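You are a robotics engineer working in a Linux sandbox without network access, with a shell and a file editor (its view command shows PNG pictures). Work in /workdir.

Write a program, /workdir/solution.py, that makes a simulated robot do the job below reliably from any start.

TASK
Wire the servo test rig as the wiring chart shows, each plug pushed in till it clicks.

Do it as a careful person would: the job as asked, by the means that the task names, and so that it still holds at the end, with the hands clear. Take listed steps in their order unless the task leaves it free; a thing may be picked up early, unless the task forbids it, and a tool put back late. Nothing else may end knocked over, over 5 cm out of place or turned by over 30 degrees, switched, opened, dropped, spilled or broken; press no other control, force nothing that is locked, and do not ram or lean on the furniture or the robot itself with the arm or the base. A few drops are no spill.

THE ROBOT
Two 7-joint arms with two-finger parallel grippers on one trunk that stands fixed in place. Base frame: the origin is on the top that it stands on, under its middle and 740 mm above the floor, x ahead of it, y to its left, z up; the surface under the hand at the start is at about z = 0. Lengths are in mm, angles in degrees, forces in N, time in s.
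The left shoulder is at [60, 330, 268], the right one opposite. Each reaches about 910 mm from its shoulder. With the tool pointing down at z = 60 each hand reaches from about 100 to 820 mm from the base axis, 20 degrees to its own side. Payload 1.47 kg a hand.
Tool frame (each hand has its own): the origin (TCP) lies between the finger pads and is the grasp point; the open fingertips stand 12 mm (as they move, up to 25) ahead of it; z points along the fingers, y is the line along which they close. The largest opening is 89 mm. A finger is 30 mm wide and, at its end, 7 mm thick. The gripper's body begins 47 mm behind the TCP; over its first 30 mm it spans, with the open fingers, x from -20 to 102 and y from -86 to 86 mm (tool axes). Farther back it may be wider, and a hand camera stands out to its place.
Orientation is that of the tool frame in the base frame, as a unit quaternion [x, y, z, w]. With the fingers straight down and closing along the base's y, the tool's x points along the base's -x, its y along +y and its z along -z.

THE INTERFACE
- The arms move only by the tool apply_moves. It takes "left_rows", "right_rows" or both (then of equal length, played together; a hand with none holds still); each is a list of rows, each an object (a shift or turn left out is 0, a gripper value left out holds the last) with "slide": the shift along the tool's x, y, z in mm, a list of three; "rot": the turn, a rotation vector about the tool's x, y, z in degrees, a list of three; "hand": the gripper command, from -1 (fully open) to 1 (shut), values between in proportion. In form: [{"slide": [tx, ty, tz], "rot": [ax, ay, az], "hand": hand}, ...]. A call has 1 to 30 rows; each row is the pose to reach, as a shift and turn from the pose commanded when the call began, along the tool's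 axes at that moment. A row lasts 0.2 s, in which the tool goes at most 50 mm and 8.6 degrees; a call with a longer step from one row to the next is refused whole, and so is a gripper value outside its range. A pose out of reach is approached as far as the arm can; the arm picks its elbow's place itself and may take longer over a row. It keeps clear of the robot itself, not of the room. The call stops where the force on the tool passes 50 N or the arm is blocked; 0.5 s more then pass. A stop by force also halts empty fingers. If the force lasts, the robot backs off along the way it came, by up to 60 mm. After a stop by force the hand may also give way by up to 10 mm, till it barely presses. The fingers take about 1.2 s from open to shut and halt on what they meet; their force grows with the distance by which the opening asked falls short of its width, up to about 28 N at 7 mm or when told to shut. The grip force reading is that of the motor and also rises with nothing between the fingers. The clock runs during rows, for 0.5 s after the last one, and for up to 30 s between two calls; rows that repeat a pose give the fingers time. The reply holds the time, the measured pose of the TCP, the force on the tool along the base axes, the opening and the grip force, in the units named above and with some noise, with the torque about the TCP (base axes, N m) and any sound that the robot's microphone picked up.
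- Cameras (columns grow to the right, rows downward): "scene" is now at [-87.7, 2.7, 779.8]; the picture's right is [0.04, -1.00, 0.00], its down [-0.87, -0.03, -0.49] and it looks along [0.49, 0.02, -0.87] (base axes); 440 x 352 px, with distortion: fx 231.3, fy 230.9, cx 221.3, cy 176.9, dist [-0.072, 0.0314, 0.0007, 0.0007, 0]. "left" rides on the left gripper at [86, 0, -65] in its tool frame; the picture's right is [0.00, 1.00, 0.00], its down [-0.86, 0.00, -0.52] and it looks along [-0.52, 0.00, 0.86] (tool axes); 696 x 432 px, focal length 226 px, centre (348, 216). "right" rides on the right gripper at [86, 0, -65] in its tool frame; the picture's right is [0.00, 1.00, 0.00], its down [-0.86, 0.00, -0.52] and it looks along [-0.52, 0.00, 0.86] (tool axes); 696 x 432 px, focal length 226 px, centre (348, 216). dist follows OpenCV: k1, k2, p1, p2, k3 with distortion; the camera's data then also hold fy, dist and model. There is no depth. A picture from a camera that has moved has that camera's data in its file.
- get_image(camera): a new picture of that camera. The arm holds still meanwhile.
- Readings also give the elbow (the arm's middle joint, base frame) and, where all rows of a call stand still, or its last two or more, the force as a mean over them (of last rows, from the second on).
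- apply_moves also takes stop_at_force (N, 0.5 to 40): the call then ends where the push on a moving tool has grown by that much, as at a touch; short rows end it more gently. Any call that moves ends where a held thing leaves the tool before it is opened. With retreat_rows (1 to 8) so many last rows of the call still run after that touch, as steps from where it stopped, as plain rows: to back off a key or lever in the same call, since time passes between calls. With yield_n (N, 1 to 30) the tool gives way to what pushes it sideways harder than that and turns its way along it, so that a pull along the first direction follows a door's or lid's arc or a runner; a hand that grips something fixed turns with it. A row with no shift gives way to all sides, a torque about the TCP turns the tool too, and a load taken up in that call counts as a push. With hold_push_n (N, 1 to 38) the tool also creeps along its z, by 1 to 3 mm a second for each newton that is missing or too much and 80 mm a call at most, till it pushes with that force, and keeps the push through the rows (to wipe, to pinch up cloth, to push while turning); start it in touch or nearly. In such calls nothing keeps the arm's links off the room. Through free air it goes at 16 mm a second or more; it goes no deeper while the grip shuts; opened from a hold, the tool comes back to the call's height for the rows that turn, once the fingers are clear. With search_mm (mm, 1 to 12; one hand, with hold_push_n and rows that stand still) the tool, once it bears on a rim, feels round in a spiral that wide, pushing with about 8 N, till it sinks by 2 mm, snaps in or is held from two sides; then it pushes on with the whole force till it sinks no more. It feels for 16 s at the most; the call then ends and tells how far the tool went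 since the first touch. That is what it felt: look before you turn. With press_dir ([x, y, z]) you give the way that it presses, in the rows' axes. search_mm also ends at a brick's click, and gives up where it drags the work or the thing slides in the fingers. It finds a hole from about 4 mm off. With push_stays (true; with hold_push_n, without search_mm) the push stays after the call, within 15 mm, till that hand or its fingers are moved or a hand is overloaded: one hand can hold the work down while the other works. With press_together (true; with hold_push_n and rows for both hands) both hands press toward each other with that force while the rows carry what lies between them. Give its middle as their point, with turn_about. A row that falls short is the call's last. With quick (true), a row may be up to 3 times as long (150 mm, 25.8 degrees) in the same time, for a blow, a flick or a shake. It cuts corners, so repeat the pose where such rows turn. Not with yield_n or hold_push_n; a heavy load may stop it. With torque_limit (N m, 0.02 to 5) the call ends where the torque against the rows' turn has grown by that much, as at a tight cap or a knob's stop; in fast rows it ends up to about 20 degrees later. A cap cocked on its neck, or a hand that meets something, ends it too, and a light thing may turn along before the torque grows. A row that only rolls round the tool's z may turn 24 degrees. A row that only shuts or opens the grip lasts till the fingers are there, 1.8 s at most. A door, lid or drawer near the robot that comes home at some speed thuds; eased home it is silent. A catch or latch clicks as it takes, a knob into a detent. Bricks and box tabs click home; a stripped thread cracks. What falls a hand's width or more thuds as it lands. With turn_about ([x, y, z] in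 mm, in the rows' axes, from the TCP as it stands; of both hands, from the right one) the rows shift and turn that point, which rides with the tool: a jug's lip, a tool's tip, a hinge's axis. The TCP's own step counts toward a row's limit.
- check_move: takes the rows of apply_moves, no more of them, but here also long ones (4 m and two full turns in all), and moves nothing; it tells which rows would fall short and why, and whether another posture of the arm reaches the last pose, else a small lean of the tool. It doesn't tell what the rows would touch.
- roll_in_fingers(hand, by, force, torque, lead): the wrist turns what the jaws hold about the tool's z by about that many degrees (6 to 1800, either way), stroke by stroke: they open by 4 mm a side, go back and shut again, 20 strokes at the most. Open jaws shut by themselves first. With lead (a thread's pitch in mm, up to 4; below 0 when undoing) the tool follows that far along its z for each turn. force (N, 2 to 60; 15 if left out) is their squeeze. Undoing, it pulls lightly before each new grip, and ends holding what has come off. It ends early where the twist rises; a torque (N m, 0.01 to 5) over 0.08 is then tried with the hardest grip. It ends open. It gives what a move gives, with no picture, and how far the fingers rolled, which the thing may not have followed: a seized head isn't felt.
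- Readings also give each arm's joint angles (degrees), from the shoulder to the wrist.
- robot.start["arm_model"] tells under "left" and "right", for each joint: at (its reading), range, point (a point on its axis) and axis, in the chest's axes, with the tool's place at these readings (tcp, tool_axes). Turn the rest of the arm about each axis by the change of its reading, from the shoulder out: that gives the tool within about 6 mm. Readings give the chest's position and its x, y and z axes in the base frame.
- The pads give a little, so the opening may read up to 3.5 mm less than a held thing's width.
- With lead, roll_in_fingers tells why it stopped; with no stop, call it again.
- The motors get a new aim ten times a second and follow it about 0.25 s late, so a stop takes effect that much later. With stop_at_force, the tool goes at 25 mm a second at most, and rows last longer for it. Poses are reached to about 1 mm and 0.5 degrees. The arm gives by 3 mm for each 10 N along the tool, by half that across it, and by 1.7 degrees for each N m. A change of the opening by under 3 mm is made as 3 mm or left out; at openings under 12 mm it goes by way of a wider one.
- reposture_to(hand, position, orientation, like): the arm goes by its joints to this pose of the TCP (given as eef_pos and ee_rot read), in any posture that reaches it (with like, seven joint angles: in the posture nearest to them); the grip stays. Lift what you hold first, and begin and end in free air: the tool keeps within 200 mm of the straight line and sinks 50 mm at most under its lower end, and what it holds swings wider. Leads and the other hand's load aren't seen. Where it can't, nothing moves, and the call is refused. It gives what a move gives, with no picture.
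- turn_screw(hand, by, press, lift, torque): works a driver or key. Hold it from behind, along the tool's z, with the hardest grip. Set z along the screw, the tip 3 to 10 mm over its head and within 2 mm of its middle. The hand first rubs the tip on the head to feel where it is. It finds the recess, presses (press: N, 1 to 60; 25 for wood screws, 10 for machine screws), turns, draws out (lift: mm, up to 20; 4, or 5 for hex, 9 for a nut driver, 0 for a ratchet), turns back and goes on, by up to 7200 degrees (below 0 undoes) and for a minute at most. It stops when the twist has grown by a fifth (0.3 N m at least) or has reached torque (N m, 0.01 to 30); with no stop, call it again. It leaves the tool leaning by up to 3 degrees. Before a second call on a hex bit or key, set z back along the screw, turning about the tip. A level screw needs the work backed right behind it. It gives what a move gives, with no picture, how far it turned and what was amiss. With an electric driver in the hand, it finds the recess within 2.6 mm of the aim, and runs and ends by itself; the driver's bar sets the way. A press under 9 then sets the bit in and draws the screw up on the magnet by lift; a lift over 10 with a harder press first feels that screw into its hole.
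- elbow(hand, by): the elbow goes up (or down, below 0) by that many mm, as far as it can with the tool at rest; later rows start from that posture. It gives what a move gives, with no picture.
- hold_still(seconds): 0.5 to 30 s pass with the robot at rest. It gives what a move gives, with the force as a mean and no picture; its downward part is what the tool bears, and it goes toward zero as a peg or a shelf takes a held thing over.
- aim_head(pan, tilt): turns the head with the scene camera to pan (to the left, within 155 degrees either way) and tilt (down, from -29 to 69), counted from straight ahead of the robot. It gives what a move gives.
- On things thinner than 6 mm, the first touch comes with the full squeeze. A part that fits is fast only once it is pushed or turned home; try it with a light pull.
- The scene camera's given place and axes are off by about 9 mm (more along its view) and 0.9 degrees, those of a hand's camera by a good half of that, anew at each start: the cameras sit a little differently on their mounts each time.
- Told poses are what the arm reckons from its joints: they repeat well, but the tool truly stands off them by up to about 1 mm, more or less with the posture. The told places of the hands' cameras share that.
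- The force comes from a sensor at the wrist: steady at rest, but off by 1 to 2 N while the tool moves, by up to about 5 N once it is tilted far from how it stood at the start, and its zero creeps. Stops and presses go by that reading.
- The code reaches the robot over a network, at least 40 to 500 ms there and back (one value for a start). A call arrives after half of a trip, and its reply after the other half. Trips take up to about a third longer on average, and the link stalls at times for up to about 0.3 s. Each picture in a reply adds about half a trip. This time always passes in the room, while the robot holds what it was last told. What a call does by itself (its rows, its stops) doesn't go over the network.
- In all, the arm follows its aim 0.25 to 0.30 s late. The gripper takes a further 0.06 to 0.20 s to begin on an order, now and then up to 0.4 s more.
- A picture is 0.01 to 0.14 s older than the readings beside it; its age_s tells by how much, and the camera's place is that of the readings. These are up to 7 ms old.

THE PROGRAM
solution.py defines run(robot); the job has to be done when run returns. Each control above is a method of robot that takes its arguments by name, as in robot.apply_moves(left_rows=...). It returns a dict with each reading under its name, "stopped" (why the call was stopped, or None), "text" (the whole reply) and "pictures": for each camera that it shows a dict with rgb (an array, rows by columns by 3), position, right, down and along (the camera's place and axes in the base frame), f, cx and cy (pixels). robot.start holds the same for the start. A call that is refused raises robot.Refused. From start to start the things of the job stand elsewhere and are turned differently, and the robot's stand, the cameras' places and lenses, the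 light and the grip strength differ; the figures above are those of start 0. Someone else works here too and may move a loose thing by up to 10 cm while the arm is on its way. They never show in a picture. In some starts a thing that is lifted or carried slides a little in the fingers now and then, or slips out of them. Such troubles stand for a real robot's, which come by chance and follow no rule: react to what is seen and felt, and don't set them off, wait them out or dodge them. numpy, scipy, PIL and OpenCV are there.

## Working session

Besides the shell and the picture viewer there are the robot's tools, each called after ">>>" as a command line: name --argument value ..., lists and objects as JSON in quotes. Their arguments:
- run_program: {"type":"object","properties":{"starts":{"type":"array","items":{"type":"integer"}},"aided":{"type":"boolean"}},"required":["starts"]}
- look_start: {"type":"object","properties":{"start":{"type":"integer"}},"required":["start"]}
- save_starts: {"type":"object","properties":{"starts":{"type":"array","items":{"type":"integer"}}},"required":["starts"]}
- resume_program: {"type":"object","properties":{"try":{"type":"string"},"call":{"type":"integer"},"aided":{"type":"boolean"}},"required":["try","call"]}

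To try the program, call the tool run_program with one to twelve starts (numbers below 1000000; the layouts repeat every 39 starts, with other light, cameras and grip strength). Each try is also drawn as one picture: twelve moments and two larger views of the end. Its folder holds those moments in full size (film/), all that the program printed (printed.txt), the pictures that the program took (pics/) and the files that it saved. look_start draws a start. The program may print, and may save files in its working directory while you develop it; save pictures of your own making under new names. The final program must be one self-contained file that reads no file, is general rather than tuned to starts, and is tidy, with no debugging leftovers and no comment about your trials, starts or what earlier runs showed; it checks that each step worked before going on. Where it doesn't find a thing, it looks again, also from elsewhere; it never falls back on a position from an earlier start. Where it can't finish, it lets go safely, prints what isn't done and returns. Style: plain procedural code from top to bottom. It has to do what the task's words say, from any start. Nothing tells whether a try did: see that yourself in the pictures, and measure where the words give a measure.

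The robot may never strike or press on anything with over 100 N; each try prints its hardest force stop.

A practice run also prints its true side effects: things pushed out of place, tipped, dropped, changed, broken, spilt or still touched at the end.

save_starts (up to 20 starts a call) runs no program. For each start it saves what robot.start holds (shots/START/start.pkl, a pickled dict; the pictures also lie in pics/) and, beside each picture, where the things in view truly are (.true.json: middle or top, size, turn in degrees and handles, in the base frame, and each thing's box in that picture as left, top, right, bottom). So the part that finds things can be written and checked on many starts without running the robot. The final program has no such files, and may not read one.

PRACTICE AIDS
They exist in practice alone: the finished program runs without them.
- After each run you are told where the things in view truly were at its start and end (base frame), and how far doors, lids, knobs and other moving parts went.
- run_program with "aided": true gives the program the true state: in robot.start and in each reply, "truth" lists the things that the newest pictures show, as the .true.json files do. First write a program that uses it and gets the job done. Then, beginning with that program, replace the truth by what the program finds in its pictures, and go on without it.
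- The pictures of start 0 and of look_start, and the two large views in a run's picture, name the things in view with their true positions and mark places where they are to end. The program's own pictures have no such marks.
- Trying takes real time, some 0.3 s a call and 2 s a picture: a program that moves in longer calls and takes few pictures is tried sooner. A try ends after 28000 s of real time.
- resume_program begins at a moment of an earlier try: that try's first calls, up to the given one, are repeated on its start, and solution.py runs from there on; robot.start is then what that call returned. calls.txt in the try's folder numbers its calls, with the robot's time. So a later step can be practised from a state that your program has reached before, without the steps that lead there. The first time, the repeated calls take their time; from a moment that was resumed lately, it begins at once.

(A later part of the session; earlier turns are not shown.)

View /workdir/tmp/last.png

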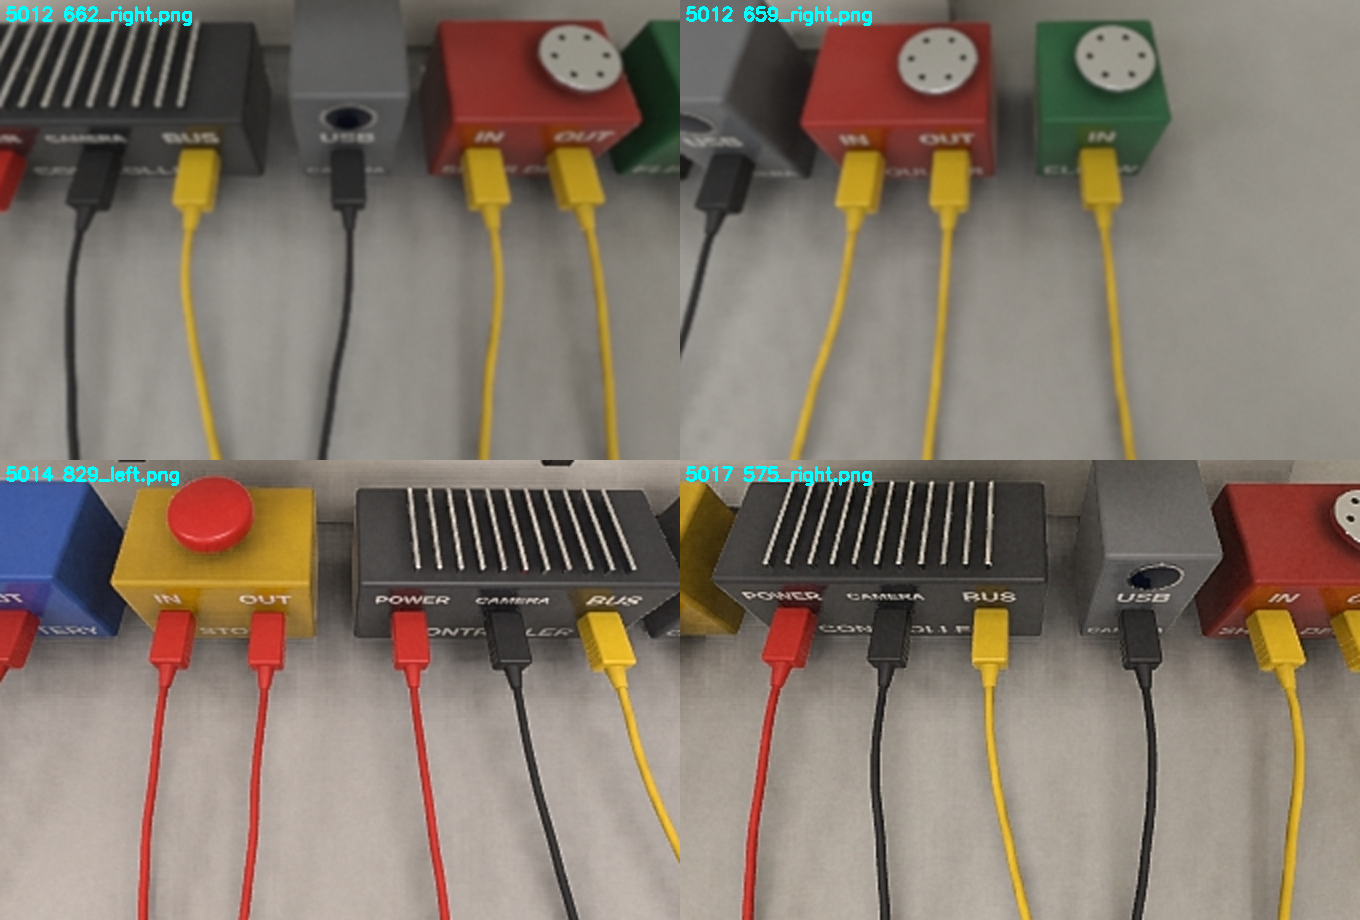

